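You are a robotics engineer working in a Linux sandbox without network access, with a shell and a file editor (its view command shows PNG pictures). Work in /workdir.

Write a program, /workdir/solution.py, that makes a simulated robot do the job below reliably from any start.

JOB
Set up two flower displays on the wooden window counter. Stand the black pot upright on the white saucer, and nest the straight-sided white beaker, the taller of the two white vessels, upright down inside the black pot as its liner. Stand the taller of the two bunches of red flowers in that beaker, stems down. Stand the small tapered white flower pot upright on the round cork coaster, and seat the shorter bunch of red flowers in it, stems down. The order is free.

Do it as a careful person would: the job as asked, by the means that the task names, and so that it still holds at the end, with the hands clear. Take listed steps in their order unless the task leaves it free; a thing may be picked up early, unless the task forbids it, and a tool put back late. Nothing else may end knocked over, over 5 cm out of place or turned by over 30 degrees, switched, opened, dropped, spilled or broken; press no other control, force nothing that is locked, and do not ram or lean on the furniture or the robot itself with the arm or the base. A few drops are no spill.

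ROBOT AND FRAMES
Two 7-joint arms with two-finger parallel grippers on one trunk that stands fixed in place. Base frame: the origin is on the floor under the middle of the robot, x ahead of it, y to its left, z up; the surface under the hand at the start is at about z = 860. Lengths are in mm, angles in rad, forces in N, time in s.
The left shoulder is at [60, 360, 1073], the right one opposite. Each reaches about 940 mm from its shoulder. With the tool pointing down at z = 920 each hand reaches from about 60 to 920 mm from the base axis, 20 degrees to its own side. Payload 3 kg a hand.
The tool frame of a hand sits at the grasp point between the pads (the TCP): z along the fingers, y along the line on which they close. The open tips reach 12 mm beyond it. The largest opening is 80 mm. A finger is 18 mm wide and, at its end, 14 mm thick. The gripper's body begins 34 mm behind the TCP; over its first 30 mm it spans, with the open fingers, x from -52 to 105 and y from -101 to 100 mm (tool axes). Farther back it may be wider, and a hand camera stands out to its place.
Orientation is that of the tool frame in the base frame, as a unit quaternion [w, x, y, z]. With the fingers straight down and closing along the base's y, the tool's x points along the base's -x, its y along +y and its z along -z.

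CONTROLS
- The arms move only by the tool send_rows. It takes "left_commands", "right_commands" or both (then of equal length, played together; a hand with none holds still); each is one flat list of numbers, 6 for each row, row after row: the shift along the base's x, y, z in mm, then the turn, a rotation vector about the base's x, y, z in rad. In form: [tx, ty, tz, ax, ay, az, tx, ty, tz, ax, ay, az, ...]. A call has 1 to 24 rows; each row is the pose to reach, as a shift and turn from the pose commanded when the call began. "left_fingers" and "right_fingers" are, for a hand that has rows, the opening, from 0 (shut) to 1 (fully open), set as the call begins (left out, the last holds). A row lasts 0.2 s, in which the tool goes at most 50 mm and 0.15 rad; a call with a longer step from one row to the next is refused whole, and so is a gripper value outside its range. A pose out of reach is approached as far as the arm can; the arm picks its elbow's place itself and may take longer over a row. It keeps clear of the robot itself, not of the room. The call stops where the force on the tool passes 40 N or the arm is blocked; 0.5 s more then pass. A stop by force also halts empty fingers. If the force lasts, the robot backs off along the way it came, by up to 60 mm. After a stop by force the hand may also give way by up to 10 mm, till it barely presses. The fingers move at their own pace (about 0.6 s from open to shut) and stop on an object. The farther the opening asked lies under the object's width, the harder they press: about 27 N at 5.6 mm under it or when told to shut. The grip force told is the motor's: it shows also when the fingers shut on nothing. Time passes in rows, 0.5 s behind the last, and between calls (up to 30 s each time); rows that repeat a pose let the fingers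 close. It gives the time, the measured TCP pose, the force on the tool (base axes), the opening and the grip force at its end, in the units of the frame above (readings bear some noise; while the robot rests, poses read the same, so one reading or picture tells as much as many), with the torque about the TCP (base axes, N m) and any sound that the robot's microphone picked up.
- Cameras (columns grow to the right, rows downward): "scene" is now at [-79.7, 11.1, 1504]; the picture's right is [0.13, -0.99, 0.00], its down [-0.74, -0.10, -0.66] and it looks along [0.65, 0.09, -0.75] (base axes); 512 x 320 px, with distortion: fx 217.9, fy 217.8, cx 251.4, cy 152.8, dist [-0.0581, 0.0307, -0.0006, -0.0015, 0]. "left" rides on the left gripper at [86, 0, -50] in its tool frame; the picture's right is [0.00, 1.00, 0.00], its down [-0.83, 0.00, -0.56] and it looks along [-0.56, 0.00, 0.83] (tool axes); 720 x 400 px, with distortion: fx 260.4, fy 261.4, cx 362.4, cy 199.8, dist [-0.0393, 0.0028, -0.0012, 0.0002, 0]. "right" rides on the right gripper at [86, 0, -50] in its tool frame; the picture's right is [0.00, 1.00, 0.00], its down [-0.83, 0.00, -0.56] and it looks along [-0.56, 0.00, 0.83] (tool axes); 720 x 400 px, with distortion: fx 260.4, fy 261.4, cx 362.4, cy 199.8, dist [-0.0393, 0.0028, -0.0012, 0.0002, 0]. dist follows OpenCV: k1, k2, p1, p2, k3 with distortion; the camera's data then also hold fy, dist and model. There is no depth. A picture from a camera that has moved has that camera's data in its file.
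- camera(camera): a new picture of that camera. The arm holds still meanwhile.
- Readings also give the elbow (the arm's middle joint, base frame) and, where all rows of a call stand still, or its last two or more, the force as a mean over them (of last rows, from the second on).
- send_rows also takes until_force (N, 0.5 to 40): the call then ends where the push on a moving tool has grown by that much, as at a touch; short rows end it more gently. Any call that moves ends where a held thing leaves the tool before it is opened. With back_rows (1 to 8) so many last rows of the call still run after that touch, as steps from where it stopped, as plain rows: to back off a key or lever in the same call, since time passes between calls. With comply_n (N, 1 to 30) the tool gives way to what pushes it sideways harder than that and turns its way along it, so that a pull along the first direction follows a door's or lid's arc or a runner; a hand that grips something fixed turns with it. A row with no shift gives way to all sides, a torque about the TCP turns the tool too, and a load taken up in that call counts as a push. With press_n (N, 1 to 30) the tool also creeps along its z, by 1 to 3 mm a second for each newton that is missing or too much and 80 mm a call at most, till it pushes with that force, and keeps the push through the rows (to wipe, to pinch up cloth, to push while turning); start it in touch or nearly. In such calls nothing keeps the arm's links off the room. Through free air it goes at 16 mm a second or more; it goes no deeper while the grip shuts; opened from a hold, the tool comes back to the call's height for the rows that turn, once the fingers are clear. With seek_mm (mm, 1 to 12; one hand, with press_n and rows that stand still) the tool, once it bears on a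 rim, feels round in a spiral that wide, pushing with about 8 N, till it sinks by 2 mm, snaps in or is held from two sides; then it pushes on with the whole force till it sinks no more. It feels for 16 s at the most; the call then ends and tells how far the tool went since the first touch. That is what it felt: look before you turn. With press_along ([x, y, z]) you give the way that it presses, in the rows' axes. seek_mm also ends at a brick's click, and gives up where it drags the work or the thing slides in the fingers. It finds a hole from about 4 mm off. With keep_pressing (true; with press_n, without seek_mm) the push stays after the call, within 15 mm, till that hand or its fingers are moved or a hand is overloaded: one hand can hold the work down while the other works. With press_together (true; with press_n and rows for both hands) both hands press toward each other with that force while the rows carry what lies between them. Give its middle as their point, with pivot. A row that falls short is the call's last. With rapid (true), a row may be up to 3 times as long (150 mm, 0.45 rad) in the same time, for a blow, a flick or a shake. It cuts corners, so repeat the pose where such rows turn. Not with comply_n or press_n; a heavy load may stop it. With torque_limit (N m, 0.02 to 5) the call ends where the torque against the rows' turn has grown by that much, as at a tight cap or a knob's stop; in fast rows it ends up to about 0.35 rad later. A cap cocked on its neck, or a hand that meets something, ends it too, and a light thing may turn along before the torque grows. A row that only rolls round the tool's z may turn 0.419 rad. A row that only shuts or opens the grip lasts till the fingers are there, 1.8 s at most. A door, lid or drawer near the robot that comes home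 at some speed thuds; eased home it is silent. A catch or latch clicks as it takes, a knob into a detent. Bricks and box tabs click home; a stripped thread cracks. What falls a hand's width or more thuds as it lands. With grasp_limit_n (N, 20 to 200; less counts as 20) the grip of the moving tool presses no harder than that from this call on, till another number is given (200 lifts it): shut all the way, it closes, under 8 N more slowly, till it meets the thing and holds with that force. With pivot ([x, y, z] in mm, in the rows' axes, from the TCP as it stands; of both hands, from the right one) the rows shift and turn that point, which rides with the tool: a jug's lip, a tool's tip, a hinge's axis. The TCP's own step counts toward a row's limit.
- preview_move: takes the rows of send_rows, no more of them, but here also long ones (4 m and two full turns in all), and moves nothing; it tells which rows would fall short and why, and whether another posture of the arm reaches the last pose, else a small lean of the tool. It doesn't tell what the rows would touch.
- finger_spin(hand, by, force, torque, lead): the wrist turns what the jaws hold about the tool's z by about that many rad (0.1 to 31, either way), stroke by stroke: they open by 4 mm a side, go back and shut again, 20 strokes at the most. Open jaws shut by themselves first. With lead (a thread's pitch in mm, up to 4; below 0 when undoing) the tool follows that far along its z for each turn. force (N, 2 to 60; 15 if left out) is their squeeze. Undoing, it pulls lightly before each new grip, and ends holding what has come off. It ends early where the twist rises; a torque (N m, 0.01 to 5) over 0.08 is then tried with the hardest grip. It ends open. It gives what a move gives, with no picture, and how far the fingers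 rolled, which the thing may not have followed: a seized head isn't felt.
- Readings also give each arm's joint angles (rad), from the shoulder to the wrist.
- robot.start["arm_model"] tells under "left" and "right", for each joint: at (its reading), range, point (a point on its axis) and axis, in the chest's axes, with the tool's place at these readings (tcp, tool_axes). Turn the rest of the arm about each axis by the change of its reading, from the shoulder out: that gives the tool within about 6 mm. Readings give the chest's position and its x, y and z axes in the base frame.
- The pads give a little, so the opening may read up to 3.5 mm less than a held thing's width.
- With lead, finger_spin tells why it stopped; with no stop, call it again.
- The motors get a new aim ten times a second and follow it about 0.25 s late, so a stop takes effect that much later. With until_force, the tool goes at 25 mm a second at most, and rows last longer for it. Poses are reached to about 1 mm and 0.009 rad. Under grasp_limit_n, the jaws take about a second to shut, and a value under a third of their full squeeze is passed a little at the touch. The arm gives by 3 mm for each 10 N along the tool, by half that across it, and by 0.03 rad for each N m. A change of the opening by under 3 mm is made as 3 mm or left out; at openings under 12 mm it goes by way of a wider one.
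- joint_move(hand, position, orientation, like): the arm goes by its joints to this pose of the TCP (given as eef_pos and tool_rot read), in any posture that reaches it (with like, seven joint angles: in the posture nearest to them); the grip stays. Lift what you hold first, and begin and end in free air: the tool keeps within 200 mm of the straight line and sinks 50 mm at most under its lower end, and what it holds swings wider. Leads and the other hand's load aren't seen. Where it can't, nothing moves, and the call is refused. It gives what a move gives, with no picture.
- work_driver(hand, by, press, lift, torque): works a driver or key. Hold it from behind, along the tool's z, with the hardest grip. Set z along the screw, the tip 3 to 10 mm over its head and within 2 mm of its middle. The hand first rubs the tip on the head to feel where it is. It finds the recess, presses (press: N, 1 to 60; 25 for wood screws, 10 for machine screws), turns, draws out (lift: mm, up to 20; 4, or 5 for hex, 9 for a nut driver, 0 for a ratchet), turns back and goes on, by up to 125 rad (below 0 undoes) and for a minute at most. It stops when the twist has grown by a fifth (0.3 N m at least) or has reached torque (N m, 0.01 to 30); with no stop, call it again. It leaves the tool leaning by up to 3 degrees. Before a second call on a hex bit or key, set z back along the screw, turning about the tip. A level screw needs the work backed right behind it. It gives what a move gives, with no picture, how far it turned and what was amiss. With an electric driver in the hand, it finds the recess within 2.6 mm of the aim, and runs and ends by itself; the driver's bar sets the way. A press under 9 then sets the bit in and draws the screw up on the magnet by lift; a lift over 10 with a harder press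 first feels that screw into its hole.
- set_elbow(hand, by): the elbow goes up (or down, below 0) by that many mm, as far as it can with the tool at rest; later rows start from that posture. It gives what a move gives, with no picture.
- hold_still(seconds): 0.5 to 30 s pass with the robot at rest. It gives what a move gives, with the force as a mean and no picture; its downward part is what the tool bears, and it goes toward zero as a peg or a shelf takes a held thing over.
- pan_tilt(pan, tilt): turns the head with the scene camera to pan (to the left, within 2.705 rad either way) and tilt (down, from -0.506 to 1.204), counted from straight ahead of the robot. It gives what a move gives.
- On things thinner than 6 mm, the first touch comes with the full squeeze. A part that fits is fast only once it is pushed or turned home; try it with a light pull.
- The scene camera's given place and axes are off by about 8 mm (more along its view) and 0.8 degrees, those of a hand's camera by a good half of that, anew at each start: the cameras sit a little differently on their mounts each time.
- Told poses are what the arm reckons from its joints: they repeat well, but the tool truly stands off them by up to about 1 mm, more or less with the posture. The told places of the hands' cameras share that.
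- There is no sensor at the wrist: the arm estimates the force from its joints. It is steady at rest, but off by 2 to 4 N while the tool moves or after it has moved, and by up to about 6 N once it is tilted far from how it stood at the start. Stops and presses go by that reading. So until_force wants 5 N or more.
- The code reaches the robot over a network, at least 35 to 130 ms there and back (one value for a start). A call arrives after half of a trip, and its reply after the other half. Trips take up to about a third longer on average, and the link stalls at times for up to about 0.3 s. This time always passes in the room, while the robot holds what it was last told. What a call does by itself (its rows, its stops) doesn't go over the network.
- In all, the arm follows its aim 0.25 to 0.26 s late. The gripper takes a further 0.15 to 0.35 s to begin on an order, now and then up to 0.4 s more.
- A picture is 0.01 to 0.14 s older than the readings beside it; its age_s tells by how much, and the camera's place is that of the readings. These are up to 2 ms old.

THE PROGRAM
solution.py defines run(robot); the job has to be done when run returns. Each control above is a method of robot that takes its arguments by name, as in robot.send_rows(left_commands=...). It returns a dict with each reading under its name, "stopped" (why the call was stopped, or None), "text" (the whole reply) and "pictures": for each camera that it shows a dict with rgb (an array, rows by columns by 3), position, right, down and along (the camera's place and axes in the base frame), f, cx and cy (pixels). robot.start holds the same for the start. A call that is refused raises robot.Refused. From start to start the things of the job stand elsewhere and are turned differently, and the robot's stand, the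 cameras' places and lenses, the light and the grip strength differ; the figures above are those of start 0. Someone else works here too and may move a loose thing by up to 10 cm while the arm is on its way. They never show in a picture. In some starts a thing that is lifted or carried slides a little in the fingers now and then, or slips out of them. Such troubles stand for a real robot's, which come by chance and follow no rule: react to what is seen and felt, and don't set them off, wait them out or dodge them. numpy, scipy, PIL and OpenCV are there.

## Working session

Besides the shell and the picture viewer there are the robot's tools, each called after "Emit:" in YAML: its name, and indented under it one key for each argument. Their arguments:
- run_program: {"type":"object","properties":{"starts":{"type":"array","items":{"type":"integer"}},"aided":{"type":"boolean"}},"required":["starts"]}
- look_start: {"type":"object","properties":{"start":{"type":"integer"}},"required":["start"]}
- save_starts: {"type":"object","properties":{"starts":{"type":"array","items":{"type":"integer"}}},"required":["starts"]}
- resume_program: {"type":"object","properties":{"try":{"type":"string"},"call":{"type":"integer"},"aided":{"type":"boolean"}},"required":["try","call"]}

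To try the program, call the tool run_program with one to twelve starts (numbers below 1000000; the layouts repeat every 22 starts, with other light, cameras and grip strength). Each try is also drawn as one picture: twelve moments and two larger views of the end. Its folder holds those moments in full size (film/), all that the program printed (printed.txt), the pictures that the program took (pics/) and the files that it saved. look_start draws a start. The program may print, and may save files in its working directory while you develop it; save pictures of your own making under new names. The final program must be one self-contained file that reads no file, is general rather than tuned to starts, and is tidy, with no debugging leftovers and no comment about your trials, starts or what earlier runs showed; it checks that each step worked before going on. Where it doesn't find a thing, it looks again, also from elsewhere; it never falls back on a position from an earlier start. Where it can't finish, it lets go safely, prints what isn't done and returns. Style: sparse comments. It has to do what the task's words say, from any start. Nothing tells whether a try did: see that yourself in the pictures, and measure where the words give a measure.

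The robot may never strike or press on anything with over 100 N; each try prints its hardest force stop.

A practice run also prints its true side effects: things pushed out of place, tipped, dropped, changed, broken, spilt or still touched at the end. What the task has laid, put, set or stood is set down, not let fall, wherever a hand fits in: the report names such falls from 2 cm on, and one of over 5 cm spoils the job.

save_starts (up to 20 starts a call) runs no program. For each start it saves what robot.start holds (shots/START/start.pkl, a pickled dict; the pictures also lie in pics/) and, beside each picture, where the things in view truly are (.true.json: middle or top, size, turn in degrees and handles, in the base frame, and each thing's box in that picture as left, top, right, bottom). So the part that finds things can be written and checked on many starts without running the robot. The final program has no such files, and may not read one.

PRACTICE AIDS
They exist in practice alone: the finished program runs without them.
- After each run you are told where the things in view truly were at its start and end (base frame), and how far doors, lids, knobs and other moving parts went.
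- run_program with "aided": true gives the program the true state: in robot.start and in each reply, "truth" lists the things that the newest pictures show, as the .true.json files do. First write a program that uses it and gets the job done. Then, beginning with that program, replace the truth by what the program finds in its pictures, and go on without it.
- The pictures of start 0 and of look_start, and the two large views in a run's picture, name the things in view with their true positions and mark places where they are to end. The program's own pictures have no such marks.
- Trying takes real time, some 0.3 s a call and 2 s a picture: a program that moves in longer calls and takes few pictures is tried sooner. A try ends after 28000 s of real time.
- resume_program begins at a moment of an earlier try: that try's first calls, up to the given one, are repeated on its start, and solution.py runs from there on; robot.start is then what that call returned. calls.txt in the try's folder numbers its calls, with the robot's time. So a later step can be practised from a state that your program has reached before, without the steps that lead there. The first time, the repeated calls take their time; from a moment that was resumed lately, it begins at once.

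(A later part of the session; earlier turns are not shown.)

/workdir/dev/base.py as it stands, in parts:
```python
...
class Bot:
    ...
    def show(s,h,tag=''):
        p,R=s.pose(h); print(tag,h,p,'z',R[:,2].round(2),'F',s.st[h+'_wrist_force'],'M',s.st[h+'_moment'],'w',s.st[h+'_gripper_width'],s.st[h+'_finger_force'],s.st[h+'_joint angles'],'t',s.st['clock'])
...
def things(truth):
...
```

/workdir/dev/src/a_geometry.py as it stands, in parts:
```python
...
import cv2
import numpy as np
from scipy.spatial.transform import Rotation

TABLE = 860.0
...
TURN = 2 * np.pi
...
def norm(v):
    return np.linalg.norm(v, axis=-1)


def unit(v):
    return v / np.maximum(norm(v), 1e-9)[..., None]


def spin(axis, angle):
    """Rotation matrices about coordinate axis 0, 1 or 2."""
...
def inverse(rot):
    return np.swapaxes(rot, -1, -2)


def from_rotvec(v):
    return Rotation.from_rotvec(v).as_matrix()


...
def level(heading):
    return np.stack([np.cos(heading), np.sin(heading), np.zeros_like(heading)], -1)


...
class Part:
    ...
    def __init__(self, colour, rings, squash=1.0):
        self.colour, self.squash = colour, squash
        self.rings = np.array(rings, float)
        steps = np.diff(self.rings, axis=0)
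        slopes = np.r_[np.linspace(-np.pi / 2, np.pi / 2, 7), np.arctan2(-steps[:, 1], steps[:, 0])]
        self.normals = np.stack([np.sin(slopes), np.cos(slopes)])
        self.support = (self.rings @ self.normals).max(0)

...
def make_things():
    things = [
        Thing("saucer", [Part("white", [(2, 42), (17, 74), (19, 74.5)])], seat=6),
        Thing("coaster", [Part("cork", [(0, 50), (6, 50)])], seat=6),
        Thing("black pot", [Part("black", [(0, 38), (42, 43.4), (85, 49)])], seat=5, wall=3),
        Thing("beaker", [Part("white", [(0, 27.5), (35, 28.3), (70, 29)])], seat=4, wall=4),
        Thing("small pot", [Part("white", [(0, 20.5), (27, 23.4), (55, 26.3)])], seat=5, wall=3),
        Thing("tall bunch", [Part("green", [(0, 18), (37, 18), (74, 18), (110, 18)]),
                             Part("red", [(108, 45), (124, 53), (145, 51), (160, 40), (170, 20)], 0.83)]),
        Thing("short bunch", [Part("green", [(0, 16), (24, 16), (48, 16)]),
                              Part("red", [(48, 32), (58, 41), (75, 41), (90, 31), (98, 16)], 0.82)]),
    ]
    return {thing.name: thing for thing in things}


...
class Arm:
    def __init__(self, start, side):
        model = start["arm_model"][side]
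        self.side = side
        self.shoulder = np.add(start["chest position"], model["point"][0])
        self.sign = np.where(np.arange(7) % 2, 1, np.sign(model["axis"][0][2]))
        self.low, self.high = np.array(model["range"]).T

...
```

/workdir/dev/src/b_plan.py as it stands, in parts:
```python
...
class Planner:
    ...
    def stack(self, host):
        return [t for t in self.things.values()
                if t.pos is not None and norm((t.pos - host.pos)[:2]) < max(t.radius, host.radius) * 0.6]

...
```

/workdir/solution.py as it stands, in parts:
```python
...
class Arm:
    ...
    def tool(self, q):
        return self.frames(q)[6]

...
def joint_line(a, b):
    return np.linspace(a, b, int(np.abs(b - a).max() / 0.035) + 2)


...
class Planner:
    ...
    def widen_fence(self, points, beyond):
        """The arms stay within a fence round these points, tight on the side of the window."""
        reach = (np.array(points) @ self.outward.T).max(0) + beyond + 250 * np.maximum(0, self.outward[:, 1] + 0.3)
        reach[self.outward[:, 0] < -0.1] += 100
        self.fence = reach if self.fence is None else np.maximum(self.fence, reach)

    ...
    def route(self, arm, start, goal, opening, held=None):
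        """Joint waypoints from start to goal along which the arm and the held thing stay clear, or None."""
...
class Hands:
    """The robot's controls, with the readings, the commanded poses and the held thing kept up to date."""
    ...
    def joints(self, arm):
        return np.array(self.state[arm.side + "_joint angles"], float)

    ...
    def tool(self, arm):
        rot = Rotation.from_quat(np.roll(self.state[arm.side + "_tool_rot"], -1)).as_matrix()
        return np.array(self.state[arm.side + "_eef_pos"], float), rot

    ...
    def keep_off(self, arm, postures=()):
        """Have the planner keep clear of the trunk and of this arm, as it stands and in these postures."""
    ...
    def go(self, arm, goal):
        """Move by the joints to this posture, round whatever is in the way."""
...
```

Emit:
run_program:
  starts: [7,8,9,10,11,12,13,14]
  aided: true

```text
start 7: the program ran to its end; ended at 130 s after 69 calls; force stops 0; side effects: none; picture: runs/014_start7/film.png
truly, at the start (base frame, mm): flower pot middle [703.0, 132.0, 903.0], turned -138.0 degrees; saucer middle [636.0, -151.0, 870.0], turned 87.0 degrees; beaker middle [545.0, 259.0, 895.0], turned -34.0 degrees; bunch of flowers middle [809.0, -211.0, 945.0], turned 111.0 degrees; shelf cup top [545.0, 259.0, 864.0], turned -34.0 degrees; flower pot middle [514.0, -154.0, 888.0], turned 75.0 degrees; coaster middle [344.0, -7.0, 863.0], turned -14.0 degrees; bunch of flowers middle [926.0, 171.0, 910.0], turned -23.0 degrees; flowers red pot top [514.0, -154.0, 865.0], turned 75.0 degrees
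truly, at the end (base frame, mm): flower pot middle [636.0, -150.0, 909.0], turned -146.0 degrees; saucer middle [636.0, -151.0, 870.0], turned 87.0 degrees; beaker middle [634.0, -152.0, 906.0], turned -68.0 degrees; flowers yellow pot top [636.0, -150.0, 871.0], turned -146.0 degrees; bunch of flowers middle [809.0, -211.0, 945.0], turned 111.0 degrees; shelf cup top [634.0, -152.0, 875.0], turned -68.0 degrees; flower pot middle [344.0, -8.0, 894.0], turned 120.0 degrees; coaster middle [344.0, -7.0, 863.0], turned -14.0 degrees; bunch of flowers middle [344.0, -6.0, 920.0], turned -43.0 degrees; flowers red pot top [344.0, -8.0, 871.0], turned 120.0 degrees

start 8: the program ran to its end; ended at 160 s after 87 calls; force stops 0; side effects: none; picture: runs/014_start8/film.png
truly, at the start (base frame, mm): flower pot middle [291.0, 153.0, 903.0], turned 124.0 degrees; saucer middle [662.0, 110.0, 870.0], turned 58.0 degrees; beaker middle [382.0, 240.0, 895.0], turned -37.0 degrees; bunch of flowers middle [971.0, 173.0, 945.0], turned 116.0 degrees; shelf cup top [382.0, 240.0, 864.0], turned -37.0 degrees; flower pot middle [899.0, 41.0, 888.0], turned 48.0 degrees; coaster middle [591.0, -126.0, 863.0], turned -30.0 degrees; bunch of flowers middle [840.0, 439.0, 910.0], turned -150.0 degrees; flowers red pot top [899.0, 41.0, 865.0], turned 48.0 degrees
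truly, at the end (base frame, mm): flower pot middle [662.0, 112.0, 909.0], turned 72.0 degrees; saucer middle [662.0, 110.0, 870.0], turned 58.0 degrees; beaker middle [662.0, 112.0, 906.0], turned -60.0 degrees; flowers yellow pot top [662.0, 112.0, 871.0], turned 72.0 degrees; bunch of flowers middle [655.0, 107.0, 962.0], turned 31.0 degrees; shelf cup top [662.0, 112.0, 875.0], turned -60.0 degrees; flower pot middle [591.0, -127.0, 894.0], turned 16.0 degrees; coaster middle [591.0, -126.0, 863.0], turned -30.0 degrees; bunch of flowers middle [590.0, -128.0, 920.0], turned 154.0 degrees; flowers red pot top [591.0, -127.0, 871.0], turned 16.0 degrees

start 9: the program ran to its end; ended at 153 s after 84 calls; force stops 0; side effects: none; picture: runs/014_start9/film.png
truly, at the start (base frame, mm): flower pot middle [472.0, -73.0, 903.0], turned -176.0 degrees; saucer middle [615.0, -224.0, 870.0], turned 4.0 degrees; beaker middle [629.0, 143.0, 895.0], turned -97.0 degrees; flowers yellow pot top [472.0, -73.0, 865.0], turned -176.0 degrees; bunch of flowers middle [867.0, -198.0, 945.0], turned -157.0 degrees; shelf cup top [629.0, 143.0, 864.0], turned -97.0 degrees; flower pot middle [700.0, -390.0, 888.0], turned -90.0 degrees; coaster middle [388.0, -235.0, 863.0], turned -114.0 degrees; bunch of flowers middle [850.0, 122.0, 910.0], turned -44.0 degrees; flowers red pot top [700.0, -390.0, 865.0], turned -90.0 degrees
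truly, at the end (base frame, mm): flower pot middle [615.0, -222.0, 909.0], turned 157.0 degrees; saucer middle [615.0, -224.0, 870.0], turned 4.0 degrees; beaker middle [616.0, -223.0, 906.0], turned -135.0 degrees; flowers yellow pot top [615.0, -222.0, 871.0], turned 157.0 degrees; bunch of flowers middle [616.0, -214.0, 962.0], turned -106.0 degrees; shelf cup top [616.0, -223.0, 875.0], turned -135.0 degrees; flower pot middle [391.0, -233.0, 894.0], turned -59.0 degrees; coaster middle [388.0, -235.0, 863.0], turned -114.0 degrees; bunch of flowers middle [392.0, -233.0, 920.0], turned -85.0 degrees; flowers red pot top [391.0, -233.0, 871.0], turned -59.0 degrees

start 10: the program ran to its end; ended at 158 s after 87 calls; force stops 0; side effects: none; picture: runs/014_start10/film.png
truly, at the start (base frame, mm): flower pot middle [579.0, 231.0, 903.0], turned -52.0 degrees; saucer middle [546.0, -79.0, 870.0], turned -40.0 degrees; beaker middle [542.0, 111.0, 895.0], turned 17.0 degrees; flowers yellow pot top [579.0, 231.0, 865.0], turned -52.0 degrees; bunch of flowers middle [738.0, -178.0, 945.0], turned -21.0 degrees; shelf cup top [542.0, 111.0, 864.0], turned 17.0 degrees; flower pot middle [499.0, -236.0, 888.0], turned -75.0 degrees; coaster middle [410.0, 118.0, 863.0], turned 40.0 degrees; bunch of flowers middle [937.0, 96.0, 910.0], turned 130.0 degrees; flowers red pot top [499.0, -236.0, 865.0], turned -75.0 degrees
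truly, at the end (base frame, mm): flower pot middle [546.0, -80.0, 909.0], turned -69.0 degrees; saucer middle [546.0, -79.0, 870.0], turned -40.0 degrees; beaker middle [546.0, -79.0, 906.0], turned 0.0 degrees; flowers yellow pot top [546.0, -80.0, 871.0], turned -69.0 degrees; bunch of flowers middle [539.0, -86.0, 962.0], turned -73.0 degrees; shelf cup top [546.0, -79.0, 875.0], turned 0.0 degrees; flower pot middle [409.0, 119.0, 894.0], turned -45.0 degrees; coaster middle [410.0, 118.0, 863.0], turned 40.0 degrees; bunch of flowers middle [408.0, 119.0, 920.0], turned 0.0 degrees; flowers red pot top [409.0, 119.0, 871.0], turned -45.0 degrees

start 11: the program ran to its end; ended at 174 s after 91 calls; force stops 0; side effects: none; picture: runs/014_start11/film.png
truly, at the start (base frame, mm): flower pot middle [445.0, -146.0, 903.0], turned 82.0 degrees; saucer middle [611.0, -16.0, 870.0], turned -99.0 degrees; beaker middle [743.0, 201.0, 895.0], turned 79.0 degrees; flowers yellow pot top [445.0, -146.0, 865.0], turned 82.0 degrees; bunch of flowers middle [868.0, -200.0, 945.0], turned -100.0 degrees; shelf cup top [743.0, 201.0, 864.0], turned 79.0 degrees; flower pot middle [559.0, -226.0, 888.0], turned -136.0 degrees; coaster middle [356.0, 86.0, 863.0], turned 9.0 degrees; bunch of flowers middle [813.0, 57.0, 910.0], turned 78.0 degrees; flowers red pot top [559.0, -226.0, 865.0], turned -136.0 degrees
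truly, at the end (base frame, mm): flower pot middle [611.0, -16.0, 909.0], turned 72.0 degrees; saucer middle [611.0, -16.0, 870.0], turned -99.0 degrees; beaker middle [612.0, -15.0, 906.0], turned 60.0 degrees; flowers yellow pot top [611.0, -16.0, 871.0], turned 72.0 degrees; bunch of flowers middle [616.0, -19.0, 960.0], turned -12.0 degrees; shelf cup top [612.0, -15.0, 875.0], turned 60.0 degrees; flower pot middle [357.0, 86.0, 894.0], turned -105.0 degrees; coaster middle [356.0, 86.0, 863.0], turned 9.0 degrees; bunch of flowers middle [357.0, 87.0, 920.0], turned 15.0 degrees; flowers red pot top [357.0, 86.0, 871.0], turned -105.0 degrees

start 12: the program ran to its end; ended at 129 s after 65 calls; force stops 0; side effects: none; picture: runs/014_start12/film.png
truly, at the start (base frame, mm): flower pot middle [726.0, 120.0, 903.0], turned -112.0 degrees; saucer middle [773.0, -215.0, 870.0], turned -165.0 degrees; beaker middle [751.0, -5.0, 895.0], turned -45.0 degrees; flowers yellow pot top [726.0, 120.0, 865.0], turned -112.0 degrees; bunch of flowers middle [957.0, -235.0, 945.0], turned 109.0 degrees; shelf cup top [751.0, -5.0, 864.0], turned -45.0 degrees; flower pot middle [750.0, -399.0, 888.0], turned -90.0 degrees; coaster middle [471.0, -142.0, 863.0], turned 54.0 degrees; bunch of flowers middle [855.0, 103.0, 910.0], turned -159.0 degrees; flowers red pot top [750.0, -399.0, 865.0], turned -90.0 degrees
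truly, at the end (base frame, mm): flower pot middle [773.0, -215.0, 909.0], turned -119.0 degrees; saucer middle [773.0, -215.0, 870.0], turned -165.0 degrees; beaker middle [773.0, -215.0, 906.0], turned -60.0 degrees; flowers yellow pot top [773.0, -215.0, 871.0], turned -119.0 degrees; bunch of flowers middle [957.0, -235.0, 945.0], turned 109.0 degrees; shelf cup top [773.0, -215.0, 875.0], turned -60.0 degrees; flower pot middle [471.0, -144.0, 894.0], turned -58.0 degrees; coaster middle [471.0, -142.0, 863.0], turned 54.0 degrees; bunch of flowers middle [471.0, -145.0, 920.0], turned 156.0 degrees; flowers red pot top [471.0, -144.0, 871.0], turned -58.0 degrees

start 13: the program ran to its end; ended at 122 s after 66 calls; force stops 0; side effects: none; picture: runs/014_start13/film.png
truly, at the start (base frame, mm): flower pot middle [449.0, 83.0, 903.0], turned -5.0 degrees; saucer middle [599.0, -198.0, 870.0], turned -159.0 degrees; beaker middle [635.0, -32.0, 895.0], turned 19.0 degrees; flowers yellow pot top [449.0, 83.0, 865.0], turned -5.0 degrees; bunch of flowers middle [938.0, -120.0, 945.0], turned -26.0 degrees; shelf cup top [635.0, -32.0, 864.0], turned 19.0 degrees; flower pot middle [360.0, -391.0, 888.0], turned -145.0 degrees; coaster middle [346.0, -79.0, 863.0], turned 178.0 degrees; bunch of flowers middle [777.0, -138.0, 910.0], turned 113.0 degrees; flowers red pot top [360.0, -391.0, 865.0], turned -145.0 degrees
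truly, at the end (base frame, mm): flower pot middle [599.0, -199.0, 909.0], turned -27.0 degrees; saucer middle [599.0, -198.0, 870.0], turned -159.0 degrees; beaker middle [598.0, -196.0, 906.0], turned 7.0 degrees; flowers yellow pot top [599.0, -199.0, 871.0], turned -27.0 degrees; bunch of flowers middle [938.0, -120.0, 945.0], turned -26.0 degrees; shelf cup top [598.0, -196.0, 875.0], turned 7.0 degrees; flower pot middle [346.0, -80.0, 894.0], turned -134.0 degrees; coaster middle [346.0, -79.0, 863.0], turned 178.0 degrees; bunch of flowers middle [346.0, -81.0, 920.0], turned 90.0 degrees; flowers red pot top [346.0, -80.0, 871.0], turned -134.0 degrees

start 14: the program ran to its end; ended at 163 s after 86 calls; force stops 0; side effects: none; picture: runs/014_start14/film.png
truly, at the start (base frame, mm): flower pot middle [410.0, 164.0, 903.0], turned 58.0 degrees; saucer middle [556.0, -72.0, 870.0], turned -167.0 degrees; beaker middle [718.0, 229.0, 895.0], turned 11.0 degrees; bunch of flowers middle [849.0, -92.0, 945.0], turned -12.0 degrees; shelf cup top [718.0, 229.0, 864.0], turned 11.0 degrees; flower pot middle [692.0, -111.0, 888.0], turned -88.0 degrees; coaster middle [401.0, -50.0, 863.0], turned -90.0 degrees; bunch of flowers middle [833.0, 33.0, 910.0], turned 78.0 degrees; flowers red pot top [692.0, -111.0, 865.0], turned -88.0 degrees
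truly, at the end (base frame, mm): flower pot middle [556.0, -72.0, 909.0], turned 72.0 degrees; saucer middle [556.0, -72.0, 870.0], turned -167.0 degrees; beaker middle [555.0, -72.0, 906.0], turned -32.0 degrees; flowers yellow pot top [556.0, -72.0, 871.0], turned 72.0 degrees; bunch of flowers middle [553.0, -76.0, 960.0], turned 16.0 degrees; shelf cup top [555.0, -72.0, 875.0], turned -32.0 degrees; flower pot middle [402.0, -49.0, 894.0], turned -45.0 degrees; coaster middle [401.0, -50.0, 863.0], turned -90.0 degrees; bunch of flowers middle [402.0, -49.0, 920.0], turned 60.0 degrees; flowers red pot top [402.0, -49.0, 871.0], turned -45.0 degrees
```

```bash
cd /workdir; for s in 7 8 9 10 11 12 13 14; do echo == $s; grep -E '!!|STOP|PLAN|FAIL|LYING' runs/014_start$s/log.txt | grep -v 'MOVED tall.*hand dist.*[ \[][0-9][],]' | cut -c1-200; done
```

```text
== 7
   !!MOVED small pot [514.0, -154.0, 888.0] [518.0, -139.0, 888.0] 0 during joint_move t 10.0 cur small pot hand dist [727, 87]
   !!MOVED small pot [518.0, -139.0, 888.0] [537.0, -57.0, 888.0] 0 during send_rows t 11.0 cur small pot hand dist [717, 88]
tall bunch NO PLAN
== 8
== 9
   !!INHAND tall bunch joint_move t 100.3 err tool [-3.  0.  0.] base [ 1. -0. -3.] tilt 6 w 34.8 [750.0, -180.0, 1038.0]
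== 10
== 11
   !!MOVED tall bunch [611.0, -11.0, 962.0] [616.0, -19.0, 960.0] 0 during send_rows t 126.2 cur tall bunch hand dist [622, 68]
== 12
   !!INHAND black pot joint_move t 44.6 err tool [-0. -0.  7.] base [ 0.  1. -7.] tilt 1 w 5.7 [706.0, 108.0, 989.0]
tall bunch NO PLAN
== 13
tall bunch NO PLAN
== 14
   !!MOVED tall bunch [558.0, -67.0, 962.0] [553.0, -76.0, 960.0] 0 during send_rows t 125.6 cur tall bunch hand dist [635, 67]
```

View /workdir/dev/m.png

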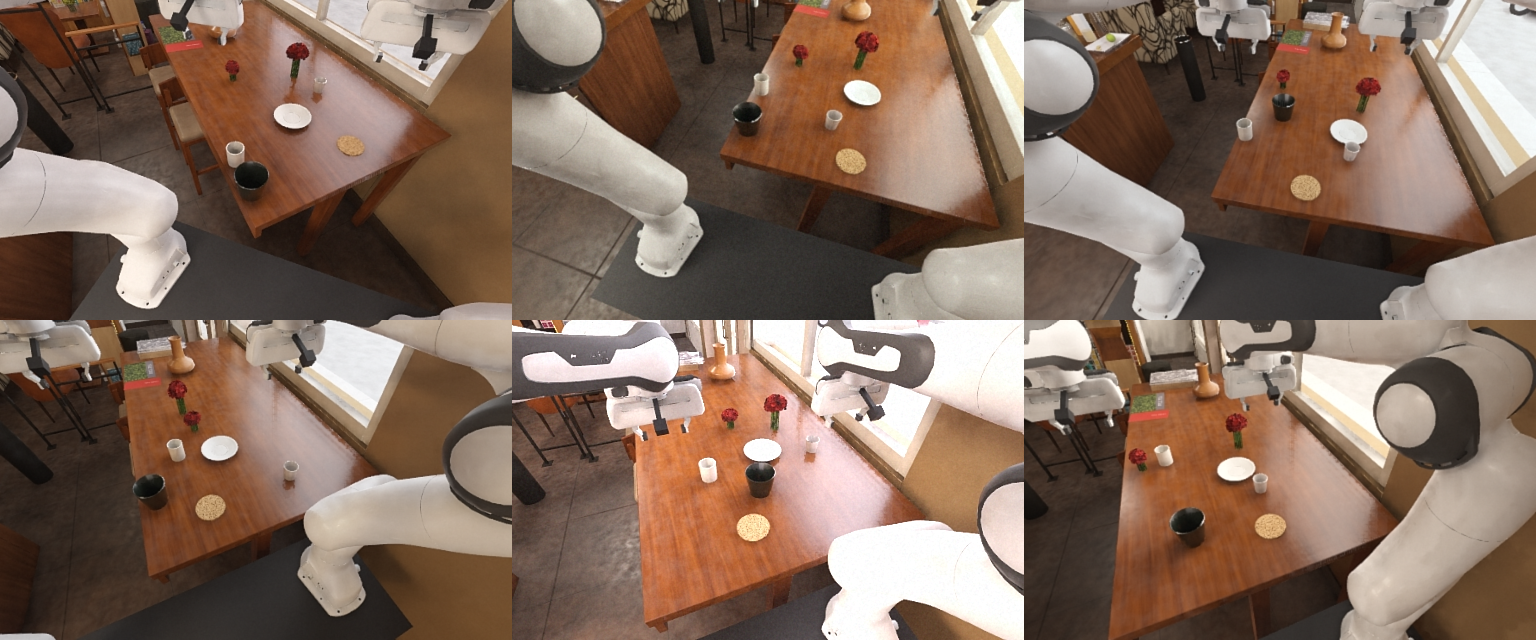

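```bash
cd /workdir; grep -A12 '^tall' runs/014_start9/log.txt | cut -c1-170; grep -A10 '^black' runs/014_start12/log.txt | cut -c1-170; head -12 runs/014_start7/log.txt | cut -c1-170; for s in 7 8 9 10 11 12 13 14; do grep -A9 '^beaker' runs/014_start$s/log.txt | grep -E 'shut|hover' | cut -c1-100;  grep -A13 '^tall bunch [lr]' runs/014_start$s/log.txt | grep away| cut -c1-100; done
```

```text
tall bunch right cost 1.6 lean 83
    at t 95.4 w 77.8 true [867.0, -198.0, 945.0] -157.0 tilt 0 err [0. 0. 0.]
    shut t 97.0 w 34.8 true [866.0, -198.0, 945.0] -157.0 tilt 0 err [-1.  0.  0.]
    up t 98.7 w 34.8 true [866.0, -198.0, 995.0] -157.0 tilt 0 err [0. 1. 0.]
   !!INHAND tall bunch joint_move t 100.3 err tool [-3.  0.  0.] base [ 1. -0. -3.] tilt 6 w 34.8 [750.0, -180.0, 1038.0]
    hover t 102.8 w 34.8 true [615.0, -224.0, 1056.0] -105.0 tilt 3 err [-0.  0. -2.]
    down t 110.3 w 34.8 true [616.0, -223.0, 964.0] -105.0 tilt 3 err [-0. -0. -3.]
      above goal [-0.1   0.39  4.92] dq 0.02 True
   !!MOVED tall bunch [616.0, -223.0, 966.0] [616.0, -214.0, 962.0] 10 during send_rows t 112.8 cur tall bunch hand dist [769, 2]
    open t 112.8 w 78.1 true [616.0, -214.0, 962.0] -106.0 tilt 10 err [-0.  9. -7.]
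    away t 115.3 w 78.1 true [616.0, -214.0, 962.0] -106.0 tilt 10 err [-0.  9. -7.]
short bunch left cost 0.5 lean 14
    at t 132.5 w 80.0 true [850.0, 122.0, 910.0] -44.0 tilt 0 err [0. 0. 0.]
black pot right cost 0.2 lean 8
    at t 40.4 w 27.5 true [726.0, 120.0, 903.0] -112.0 tilt 0 err [0. 0. 0.]
    shut t 41.7 w 5.7 true [726.0, 120.0, 903.0] -112.0 tilt 0 err [0. 0. 0.]
    up t 43.5 w 5.7 true [725.0, 119.0, 951.0] -112.0 tilt 0 err [-0. -0. -1.]
   !!INHAND black pot joint_move t 44.6 err tool [-0. -0.  7.] base [ 0.  1. -7.] tilt 1 w 5.7 [706.0, 108.0, 989.0]
    hover t 48.5 w 5.7 true [772.0, -214.0, 941.0] -119.0 tilt 1 err [ 0.  0. -7.]
    down t 53.5 w 5.7 true [773.0, -215.0, 909.0] -119.0 tilt 0 err [ 0.  1. -8.]
      above goal [-0.18 -0.46  0.52] dq 0.01 True
    open t 55.0 w 27.8 true [773.0, -215.0, 909.0] -119.0 tilt 0 err [ 0.  1. -8.]
    away t 58.6 w 27.8 true [773.0, -215.0, 909.0] -119.0 tilt 0 err [ 0.  1. -8.]
beaker right cost 0.1 lean 0
small pot right cost 0.2 lean 0
   !!MOVED small pot [514.0, -154.0, 888.0] [518.0, -139.0, 888.0] 0 during joint_move t 10.0 cur small pot hand dist [727, 87]
small pot right cost 0.2 lean 0
   !!MOVED small pot [518.0, -139.0, 888.0] [537.0, -57.0, 888.0] 0 during send_rows t 11.0 cur small pot hand dist [717, 88]
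small pot right cost 0.3 lean 0
    at t 20.3 w 80.0 true [537.0, -57.0, 888.0] 83.0 tilt 0 err [0. 0. 0.]
    shut t 22.2 w 51.6 true [537.0, -57.0, 888.0] 83.0 tilt 0 err [0. 0. 0.]
    up t 23.8 w 51.6 true [537.0, -57.0, 937.0] 83.0 tilt 0 err [ 0.  0. -1.]
    hover t 25.4 w 51.6 true [344.0, -6.0, 933.0] 120.0 tilt 0 err [1. 0. 0.]
    down t 30.7 w 51.6 true [344.0, -8.0, 894.0] 120.0 tilt 0 err [-0. -0. -0.]
      above goal [0.33 0.26 0.57] dq 0.12 True
    open t 32.0 w 79.6 true [344.0, -8.0, 894.0] 120.0 tilt 0 err [-0. -0. -0.]
    shut t 78.0 w 22.6 true [545.0, 260.0, 895.0] -36.0 tilt 0 err [0. 1. 0.]
    hover t 84.8 w 22.8 true [637.0, -149.0, 1008.0] -62.0 tilt 0 err [ 1.  0. -0.]
    shut t 72.2 w 19.8 true [382.0, 240.0, 895.0] -37.0 tilt 0 err [0. 0. 0.]
    hover t 76.5 w 20.1 true [663.0, 112.0, 1009.0] -60.0 tilt 0 err [0. 0. 0.]
    away t 127.2 w 78.3 true [655.0, 107.0, 962.0] 31.0 tilt 10 err [-6. -6. -8.]
    shut t 64.9 w 20.2 true [629.0, 143.0, 895.0] -97.0 tilt 0 err [0. 0. 0.]
    hover t 71.7 w 20.6 true [614.0, -223.0, 1008.0] -135.0 tilt 0 err [-1. -0.  0.]
    away t 115.3 w 78.1 true [616.0, -214.0, 962.0] -106.0 tilt 10 err [-0.  9. -7.]
    shut t 69.4 w 19.8 true [541.0, 111.0, 895.0] 17.0 tilt 0 err [-1.  0.  0.]
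    hover t 74.5 w 20.3 true [545.0, -80.0, 1008.0] 0.0 tilt 0 err [-0. -0.  0.]
    away t 117.7 w 78.3 true [539.0, -86.0, 962.0] -73.0 tilt 10 err [-7. -7. -7.]
    shut t 73.1 w 20.4 true [743.0, 201.0, 895.0] 79.0 tilt 0 err [0. 0. 0.]
    hover t 76.8 w 20.9 true [610.0, -16.0, 1007.0] 60.0 tilt 0 err [-1. -0. -0.]
    away t 126.2 w 78.0 true [616.0, -19.0, 960.0] -12.0 tilt 0 err [  3.  -4. -10.]
    shut t 72.9 w 19.7 true [751.0, -5.0, 895.0] -45.0 tilt 0 err [0. 0. 0.]
    hover t 77.6 w 20.0 true [773.0, -215.0, 1007.0] -60.0 tilt 0 err [-0. -0. -0.]
    shut t 73.8 w 20.9 true [634.0, -31.0, 895.0] 17.0 tilt 0 err [-1.  1.  0.]
    hover t 80.0 w 20.9 true [599.0, -199.0, 1008.0] 13.0 tilt 0 err [ 0. -0. -0.]
    shut t 71.9 w 21.1 true [718.0, 229.0, 895.0] 10.0 tilt 0 err [0. 0. 0.]
    hover t 77.3 w 21.1 true [556.0, -72.0, 1008.0] -31.0 tilt 0 err [0. 0. 0.]
    away t 125.6 w 77.7 true [553.0, -76.0, 960.0] 16.0 tilt 0 err [ -3.  -4. -10.]
```

```bash
cd /workdir; cat > dev/src/c_vision.py <<'E'


# ---------------------------------------------------------------- seeing

COARSE = 3


def ramp(value, zero, one):
    return np.clip((value - zero) / (one - zero), 0, 1)


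def colour_maps(rgb):
    """For each colour: how like it a pixel is, and a measure that falls by 1 or more across its clear edges."""
    r, g, b = cv2.split(np.log(cv2.GaussianBlur(rgb.astype(np.float32), (0, 0), 0.7) + 8))
    rg, gb = r - g, g - b
    maps = {
        "white": (ramp(rg, 0.34, 0.22) * ramp(gb, 0.28, 0.18) * ramp(g, 4.0, 4.4), (2 * b - 1.5 * r) / 0.3),
        "cork": (ramp(gb - rg, -0.06, 0.03) * ramp(gb, 0.14, 0.22) * ramp(rg, 0.03, 0.1) * ramp(g, 4.2, 4.6),
                 (gb - rg + 0.3 * g) / 0.15),
        "black": (ramp(r, 4.95, 4.5) * ramp(rg - gb, 0.5, 0.3), -r / 0.4),
        "green": (ramp(gb - rg, 0.08, 0.24) * ramp(rg, 0.4, 0.2), (gb - rg) / 0.25),
        "red": (ramp(rg - gb, 0.25, 0.45), (rg - gb) / 0.35),
    }
    return {colour: cv2.merge(pair) for colour, pair in maps.items()}


def sample(image, uv, outside=0):
    flat = uv.reshape(len(uv), -1, 2).astype(np.float32)
    values = cv2.remap(image, flat, None, cv2.INTER_LINEAR, borderValue=outside)
    return values.reshape(uv.shape[:-1] + image.shape[2:])


class Camera:
    """How a camera truly sits on its mount: a shift and a turn from its given place, in its own axes."""

    def __init__(self, shift, turn):
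        self.error = np.zeros(6)
        self.sigma = np.repeat([shift, turn], 3)


class View:
    def __init__(self, camera, picture, robot_balls):
        self.camera, self.picture = camera, picture
        self.given = np.stack([picture["right"], picture["down"], picture["along"]], 1)
        self.maps = colour_maps(picture["rgb"])
        self.aim()
        rows, columns = picture["rgb"].shape[:2]
        self.robot_depth = np.full((rows // COARSE, columns // COARSE), 1e4, np.float32)
        centres, radii = robot_balls
        uv, depth = self.project(centres)
        for i in np.argsort(-depth):
            far = norm(centres[i] - self.eye)
            if depth[i] > 0.4 * far and far > radii[i] + 12:
                size = picture["f"] * radii[i] / depth[i] * np.sqrt(far / depth[i])
                cv2.circle(self.robot_depth, tuple(int(a) for a in uv[i] / COARSE), int(size / COARSE + 1), depth[i], -1)

    def aim(self):
        self.eye = self.picture["position"] + self.given @ self.camera.error[:3]
        self.axes = self.given @ from_rotvec(self.camera.error[3:])

    def project(self, points):
        p = self.picture
        local = (points - self.eye) @ self.axes
        depth = np.maximum(local[..., 2], 0.3 * norm(local) + 1e-6)
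        x, y = local[..., 0] / depth, local[..., 1] / depth
        k1, k2, p1, p2, k3 = p["dist"]
        r2 = np.minimum(x * x + y * y, 3)
        gain = 1 + r2 * (k1 + r2 * (k2 + r2 * k3))
        u = x * gain + 2 * p1 * x * y + p2 * (r2 + 2 * x * x)
        v = y * gain + 2 * p2 * x * y + p1 * (r2 + 2 * y * y)
        return np.stack([p["f"] * u + p["cx"], p["fy"] * v + p["cy"]], -1), local[..., 2]

    def depth_map(self, things):
        """How far off the robot and these things are at each pixel; vessels are open at the top."""
        quads = []
        for thing in things:
            for part in thing.parts:
                uv, depth = self.project(thing.pos + part.points(16).reshape(-1, 16, 3) @ thing.rot.T)
                grid = np.dstack([uv / COARSE, depth])
                beside = np.roll(grid, 1, 1)
                quads.extend(np.stack([grid[:-1], beside[:-1], beside[1:], grid[1:]], 2).reshape(-1, 4, 3))
        image = np.full_like(self.robot_depth, 1e4)
        for quad in sorted(quads, key=lambda quad: -quad[:, 2].max()):
            if quad[:, 2].min() > 10:
                cv2.fillConvexPoly(image, quad[:, :2].round().astype(np.int32), quad[:, 2].max())
        return cv2.erode(np.minimum(image, self.robot_depth), None)

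    def outlines(self, thing, pos, rot, depth_map, count):
        """The outline of each part at each of these poses, as points in space and in the picture."""
        ways = level(np.arange(count) * TURN / count)[:, :2]
        every = np.arange(len(pos))[:, None]
        found, head = [], None
        for part in reversed(thing.parts):
            corners = pos[:, None] + part.points(count * 2 // 3) @ inverse(rot)
            uv, depth = self.project(corners)
            extent = uv @ ways.T
            hull = np.dstack([uv, depth, corners])[every, extent.argmax(1)]
            edges = np.roll(hull, -1, 1) - hull
            lengths = norm(edges[..., :2]) + 1e-9
            ends = lengths.cumsum(1)
            at = ends[:, -1:] * (np.arange(count) + 0.5) / count
            i = (ends[:, None] < at[..., None]).sum(2)
            points = hull[every, i] + edges[every, i] * (1 - (ends[every, i] - at) / lengths[every, i])[..., None]
            uv, depth = points[..., :2], points[..., 2]
            scale = self.picture["f"] / np.maximum(depth, 20)
            seen = (sample(depth_map, (uv - 1) / COARSE, -1e6) > depth - 3) & (depth > 25)
            if head is None:
                head = extent.max(1)
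            else:
                seen &= (uv @ ways.T - head[:, None]).max(2) > 3 * scale
            found.append((part, points[..., 3:], uv, unit(edges[every, i][..., 1::-1]) * [1, -1], scale, seen))
        return found


def likeness(thing, pos, rot, views, depth_maps, slack):
    """How well the thing's outline shows at each pose (0 to 1), and in how many whole views it should show."""
    total, weight = np.zeros(len(pos)), np.zeros(len(pos))
    for view, depth_map in zip(views, depth_maps):
        for part, _, uv, normal, scale, seen in view.outlines(thing, pos, rot, depth_map, 24):
            reach = normal * np.hypot(1.6, np.hypot(slack, part.fuzz) * scale)[..., None]
            inside, outside = sample(view.maps[part.colour], uv - reach), sample(view.maps[part.colour], uv + reach)
            worth = seen * np.minimum(1, scale / 0.5) / 24 / len(thing.parts)
            total += (worth * inside[..., 0] * np.clip(inside[..., 1] - outside[..., 1], 0, 1)).sum(1)
            weight += worth.sum(1)
    return total / np.maximum(weight, 1e-6), weight


def edge_rows(view, thing, depth_map, reach):
    """Finds the thing's edges near its outline: their offsets and weights, and the slopes by thing and camera."""
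    rows = []
    for part, *outline in view.outlines(thing, thing.pos[None], thing.rot[None], depth_map, 60):
        points, uv, normal, scale, seen = (a[0] for a in outline)
        points, uv, normal, scale = points[seen], uv[seen], normal[seen], scale[seen]
        if len(points) < 4:
            continue
        step = max(0.5, 0.3 * part.fuzz * scale.mean())
        span = np.hypot(2.0, np.hypot(reach, 1.5 * part.fuzz) * scale.mean())
        offsets = np.arange(-int(span / step) - 6, int(span / step) + 7) * step
        tangent = normal[:, ::-1] * [1, -1] * max(1, 1.5 * scale.mean())
        lines = uv[:, None] + normal[:, None] * offsets[:, None]
        profile = np.mean([sample(view.maps[part.colour], lines + k * tangent[:, None]) for k in (-1, 0, 1)], 0)
        fall = profile[:, 3:-7, 1] - profile[:, 7:-3, 1]
        like = profile[:, :-10, 0] * (1 - 0.7 * profile[:, 10:, 0])
        offsets = offsets[5:-5]
        strength = like * np.maximum(fall, 0) ** 0.5 * np.exp(-0.5 * (offsets / span) ** 2)
        near = np.abs(offsets - offsets[strength.argmax(1), None]) < 2.5 * step
        mass = near * np.maximum(fall, 0) ** 2 + 1e-12
        offset = (mass * offsets).sum(1) / mass.sum(1)
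        weight = ramp(strength.max(1), 0.15, 0.6)

        slope = np.stack([((view.project(points + 0.1 * axis)[0] - view.project(points)[0]) * normal).sum(1) / 0.1
                          for axis in (X, Y, Z)], 1)
        by_thing = np.c_[slope, np.cross(points - thing.middle, slope)]
        by_camera = -np.c_[slope @ view.given, np.cross(points - view.eye, slope) @ view.given]
        noise = np.hypot(0.5, part.fuzz * scale)
        rows.append(np.c_[offset / noise, weight, by_thing / noise[:, None], by_camera / noise[:, None]])
    return np.concatenate(rows) if rows else np.zeros((0, 14))


def fit(freedom, views, world, reaches, cameras=()):
    """Moves things, and the mounts of these cameras, till the outlines lie on the edges in the views.

    `freedom` gives for each thing the covariance of the shift and turn that it may take.
    """
    unknowns = [*freedom, *cameras]
    slot = {item: slice(6 * i, 6 * i + 6) for i, item in enumerate(unknowns)}
    stiffness = block_diag(*[np.linalg.inv(c) for c in freedom.values()], *[np.diag(c.sigma ** -2) for c in cameras])
    moved = np.concatenate([np.zeros(6)] * len(freedom) + [camera.error for camera in cameras])
    depth_maps = {(view, thing): view.depth_map([t for t in world if t is not thing])
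                  for view in views for thing in freedom}
    for reach in reaches:
        found = []
        for (view, thing), depth_map in depth_maps.items():
            rows = edge_rows(view, thing, depth_map, reach)
            slopes = np.zeros((len(rows), len(moved)))
            slopes[:, slot[thing]] = rows[:, 2:8]
            if view.camera in slot:
                slopes[:, slot[view.camera]] = rows[:, 8:]
            found.append(np.c_[rows[:, :2], slopes])
        found = np.concatenate(found)
        offset, weight, slopes = found[:, 0], found[:, 1], found[:, 2:]
        change = np.zeros(len(moved))
        for spread in (reach, reach / 2, 1.5, 1.5):
            pull = slopes.T * 0.2 * weight / (1 + ((offset - slopes @ change) / max(spread, 1.5)) ** 2)
            change = np.linalg.solve(pull @ slopes + stiffness, pull @ offset - stiffness @ moved)
        moved += change
        for thing in freedom:
            middle = thing.middle + change[slot[thing]][:3]
            thing.rot = from_rotvec(change[slot[thing]][3:]) @ thing.rot
            thing.pos = middle - thing.rot[:, 2] * thing.height / 2
        for camera in cameras:
            camera.error = moved[slot[camera]].copy()
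        for view in views:
            view.aim()


def freedom(shifts, turns, axes=np.eye(3)):
    frame = block_diag(axes, axes)
    return frame @ np.diag(np.square([*shifts, *turns])) @ frame.T


ON_COUNTER = freedom((30, 30, 0.05), (1e-3, 1e-3, 0.5))
E
python - <<'E'
s=open('/workdir/dev/src/a_geometry.py').read()
s=s.replace("import numpy as np\nfrom scipy.spatial","import numpy as np\nfrom scipy.linalg import block_diag\nfrom scipy.spatial")
s=s.replace("        self.colour, self.squash = colour, squash\n","        self.colour, self.squash = colour, squash\n        self.fuzz = {\"red\": 3.5, \"green\": 1.5}.get(colour, 0.6)\n")
s=s.replace("(160, 40), (170, 20)]","(160, 40), (169, 20), (170, 0)]").replace("(90, 31), (98, 16)]","(90, 31), (98, 16), (99, 0)]")
open('/workdir/dev/src/a_geometry.py','w').write(s)
E
cat > dev/vlib.py <<'E'
import sys,pickle,time,json; sys.path.insert(0,'/workdir/dev')
import base
for f in('a_geometry','b_plan','c_vision','d_motion'): exec(open(f'/workdir/dev/src/{f}.py').read())
NM={'pot':'black pot','small':'small pot','tall':'tall bunch','short':'short bunch'}
np.set_printoptions(precision=2,suppress=True,linewidth=170)
def draw(view,things,scale=2,crop=None):
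    im=cv2.resize(view.picture['rgb'][:,:,::-1],None,fx=scale,fy=scale,interpolation=cv2.INTER_CUBIC)
    W=[t for t in things if t.pos is not None]
    for t in W:
        dm=view.depth_map([o for o in W if o is not t])
        for part,P,uv,n,sc,seen in view.outlines(t,t.pos[None],t.rot[None],dm,60):
            for p,s in zip(uv[0],seen[0]):
                if np.abs(p).max()<2000: cv2.circle(im,tuple(int(round(a)) for a in (p+.5)*scale-.5),1,(0,255,0) if s else (255,0,255),-1)
    return im
def setup(s):
    st=pickle.load(open(f'/workdir/shots/{s}/start.pkl','rb')); T={}
    for c in('scene','left','right'): T.update(base.things(json.load(open(f'/workdir/shots/{s}/pics/000_{c}.true.json'))['things']))
    T={NM.get(n,n):t for n,t in T.items()}
    th=make_things(); arms={h:Arm(st,h) for h in('left','right')}
    for n,t in T.items():
        o=th[n]; o.pos=np.array([*t['centre'][:2],860.]); o.rot=spin(2,np.radians(t['yaw']))
    b=[a.balls(np.array(st[h+'_joint angles']),80) for h,a in arms.items()]
    balls=(np.concatenate([x[0][0] for x in b]),np.concatenate([x[1] for x in b]))
    cams={'scene':Camera(6,.012),'left':Camera(3.5,.007),'right':Camera(3.5,.007)}
    views=[View(cams[c],st['pictures'][c],balls) for c in cams]
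    return st,T,th,arms,cams,views
E
cat > dev/t1.py <<'E'
exec(open('/workdir/dev/vlib.py').read())
for s in map(int,sys.argv[1:]):
    st,T,th,arms,cams,views=setup(s); W=[t for t in th.values() if t.pos is not None]
    t0=time.time(); fit({t:freedom((.4,.4,.05),(1e-3,1e-3,.01)) for t in W},views,W,(14,9,6,4,3,3),list(cams.values()))
    print(s,'%.1fs'%(time.time()-t0),[c.error*[1,1,1,57,57,57] for c in cams.values()])
    for t in W:
        r=[likeness(t,t.pos[None],t.rot[None],[v],[v.depth_map([o for o in W if o is not t])],2) for v in views]
        print('   %-12s'%t.name,' '.join('%.2f(%.1f)'%(a[0],b[0]) for a,b in r))
ims=[draw(v,W) for v in views]
cv2.imwrite('/workdir/dev/m.png',np.vstack([ims[1],ims[2]])); cv2.imwrite('/workdir/dev/m2.png',ims[0])
E
python dev/t1.py 19 3 0
```

```text
19 0.2s [array([ -2.65,   6.15, -11.1 ,  -0.79,   0.88,  -0.33]), array([ 2.98, -2.25,  5.3 ,  0.16, -0.04, -0.16]), array([-4.48, -4.65, -2.2 ,  0.24,  0.04,  0.02])]
   saucer       1.00(0.4) 0.82(1.0) 1.00(1.0)
   coaster      0.99(0.7) 1.00(0.4) 1.00(1.0)
   black pot    0.74(0.6) 0.70(1.0) 0.74(1.0)
   beaker       1.00(0.6) 1.00(1.0) 1.00(1.0)
   small pot    0.33(0.5) 0.53(1.0) 1.00(1.0)
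   tall bunch   0.88(0.4) 0.75(0.8) 0.69(0.8)
   short bunch  0.93(0.4) 0.00(0.0) 0.82(0.7)
3 0.2s [array([  0.5 ,  -4.18, -14.72,  -0.43,  -0.16,  -0.57]), array([ 0.42,  1.24, -1.37, -0.22, -0.03, -0.07]), array([ 2.87,  4.46,  0.14,  0.17,  0.13, -0.01])]
   saucer       1.00(0.5) 1.00(1.0) 1.00(1.0)
   coaster      1.00(0.7) 0.00(0.0) 1.00(0.5)
   black pot    0.79(0.7) 1.00(0.3) 0.66(1.0)
   beaker       1.00(0.6) 1.00(1.0) 1.00(1.0)
   small pot    0.99(0.5) 0.24(1.0) 1.00(1.0)
   tall bunch   0.79(0.4) 0.84(0.6) 0.72(0.8)
   short bunch  0.82(0.4) 0.72(0.7) 0.00(0.0)
0 0.2s [array([ 2.99, -5.15, -2.04, -0.71,  0.73, -0.92]), array([-3.22, -0.27,  3.23, -0.33,  0.04, -0.13]), array([ 2.  , -2.78,  6.89,  0.02,  0.26,  0.01])]
   saucer       1.00(0.5) 0.95(0.9) 1.00(1.0)
   coaster      1.00(0.6) 0.00(0.0) 0.00(0.0)
   black pot    0.87(0.6) 0.00(0.0) 0.00(0.0)
   beaker       0.98(0.5) 0.00(0.0) 1.00(0.2)
   small pot    0.93(0.5) 0.42(0.4) 1.00(1.0)
   tall bunch   0.77(0.4) 0.71(0.8) 0.68(0.6)
   short bunch  0.71(0.3) 0.81(0.6) 0.88(0.8)
```

View /workdir/dev/m.png

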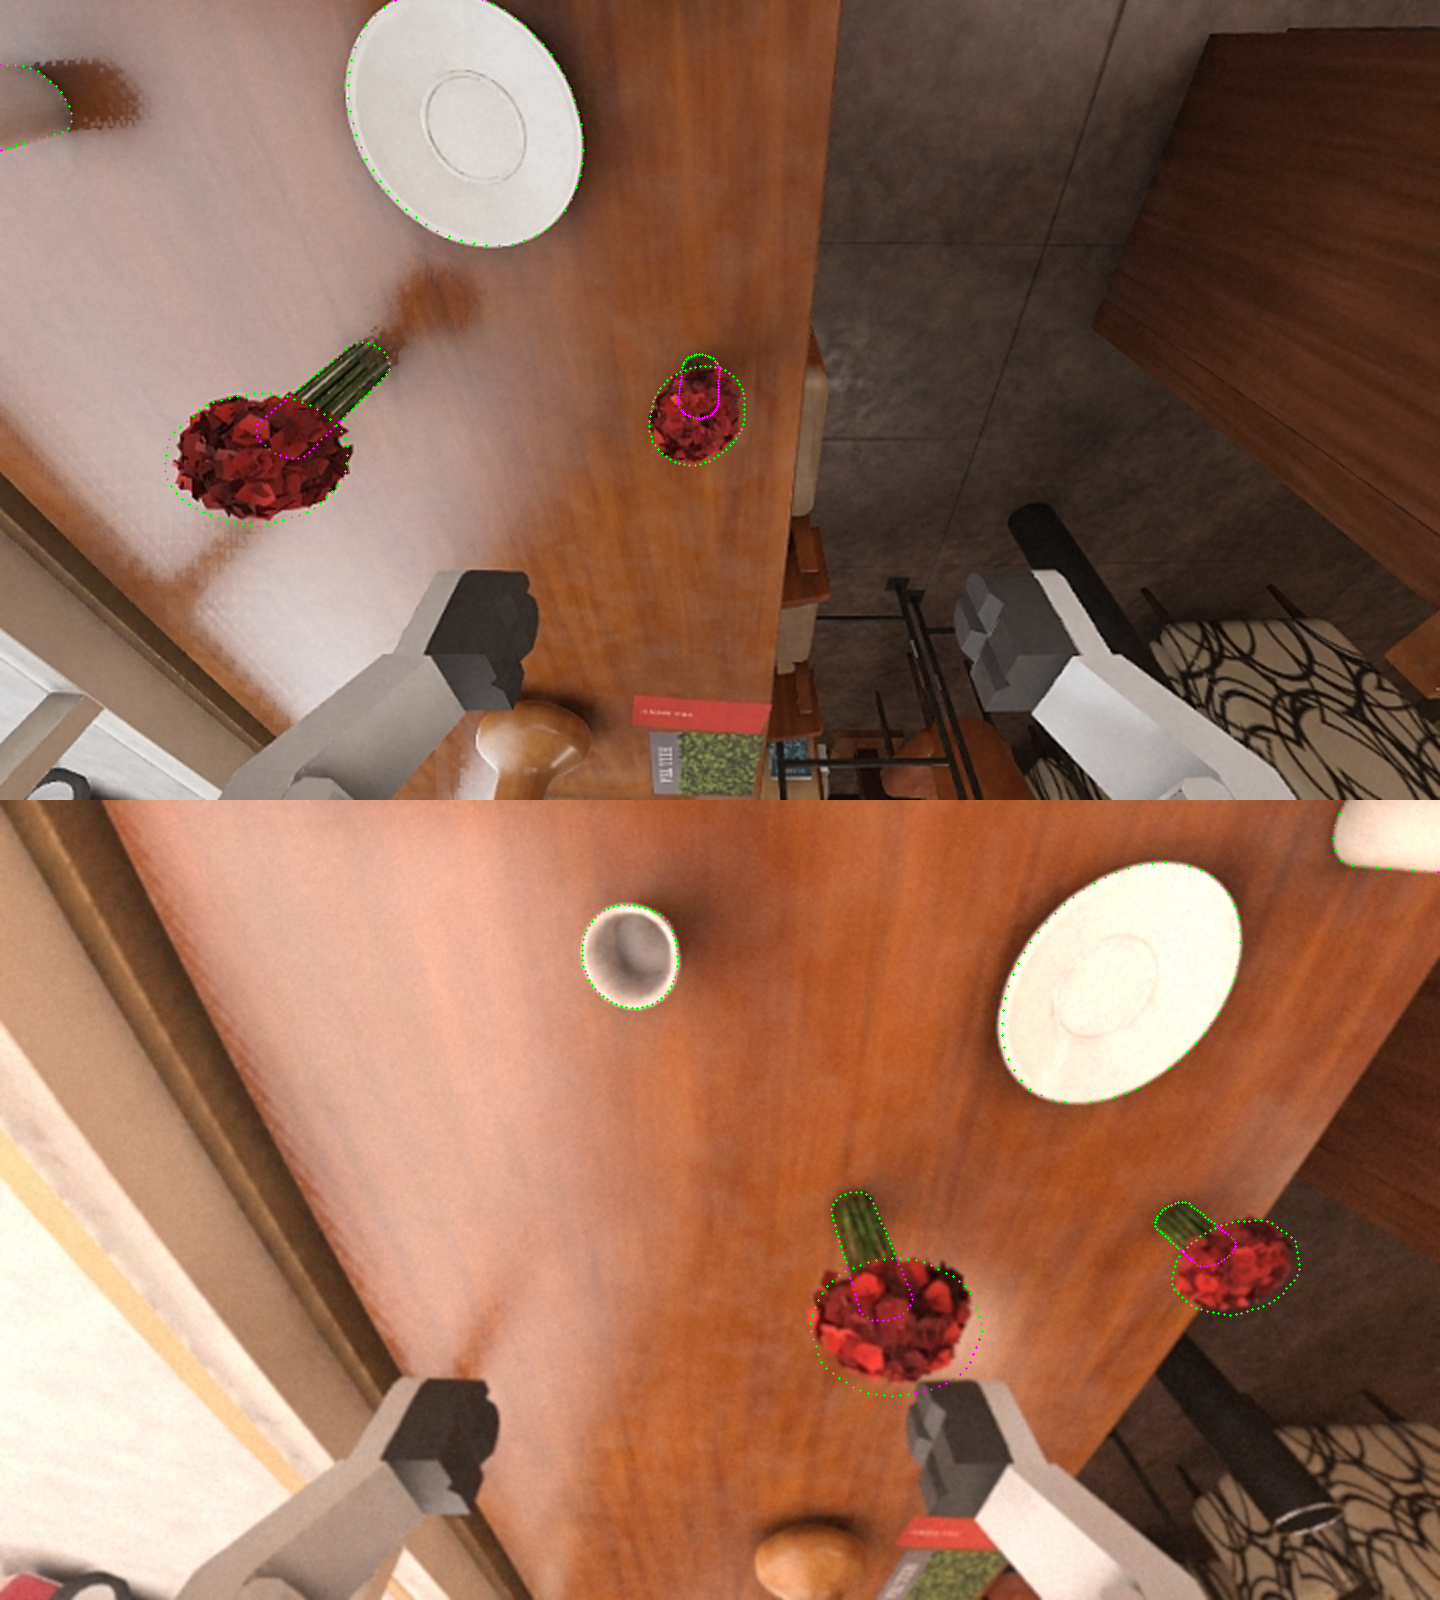

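```bash
cd /workdir; tail -3 runs/013_start2/calls.txt; cat > dev/phys3.py <<'E'

import sys; sys.path.insert(0,'/workdir/dev')
def run(robot):
    import pickle
    np.set_printoptions(precision=2,suppress=True,linewidth=170)
    st=pickle.load(open('/workdir/shots/2/start.pkl','rb'))
    arms={h:Arm(st,h) for h in('left','right')}; th=make_things(); P=Planner(arms,th); H=Hands(robot,arms,P)
    P.widen_fence([(1000,-400,0),(1000,400,0),(0,400,0),(0,-400,0)],160)
    a=arms['left']; b=arms['right']
    def gap(q):
        c,r=a.balls(q,80); d,s=H.balls(b); g=norm(c[0][:,None]-d)-r[:,None]-s; i,j=np.unravel_index(g.argmin(),g.shape); return g.min().round(0),i,d[j].round(0)
    print(H.joints(a),H.joints(b),gap(H.joints(a)))
    goal=np.array([0.1, -0.45, 0.0, 2.0, 0.0, 1.55, 0.1])
    H.keep_off(b); print(P.route(a,H.joints(a),goal,80))
    oc=H.call
    def call(c,**k):
        print(np.array(k['like']),gap(np.array(k['like'])),a.tool(np.array(k['like']))[0],min(gap(q)[0] for q in joint_line(H.joints(a),np.array(k['like']))))
        r=oc(c,**k); print(r['text'][:200]); return r
    H.call=call
    H.go(a,goal)
E
cat dev/src/{a_geometry,b_plan,d_motion}.py dev/phys3.py > solution.py
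```

```text
58 106.0 s send_rows
59 107.1 s send_rows
60 110.1 s send_rows
```

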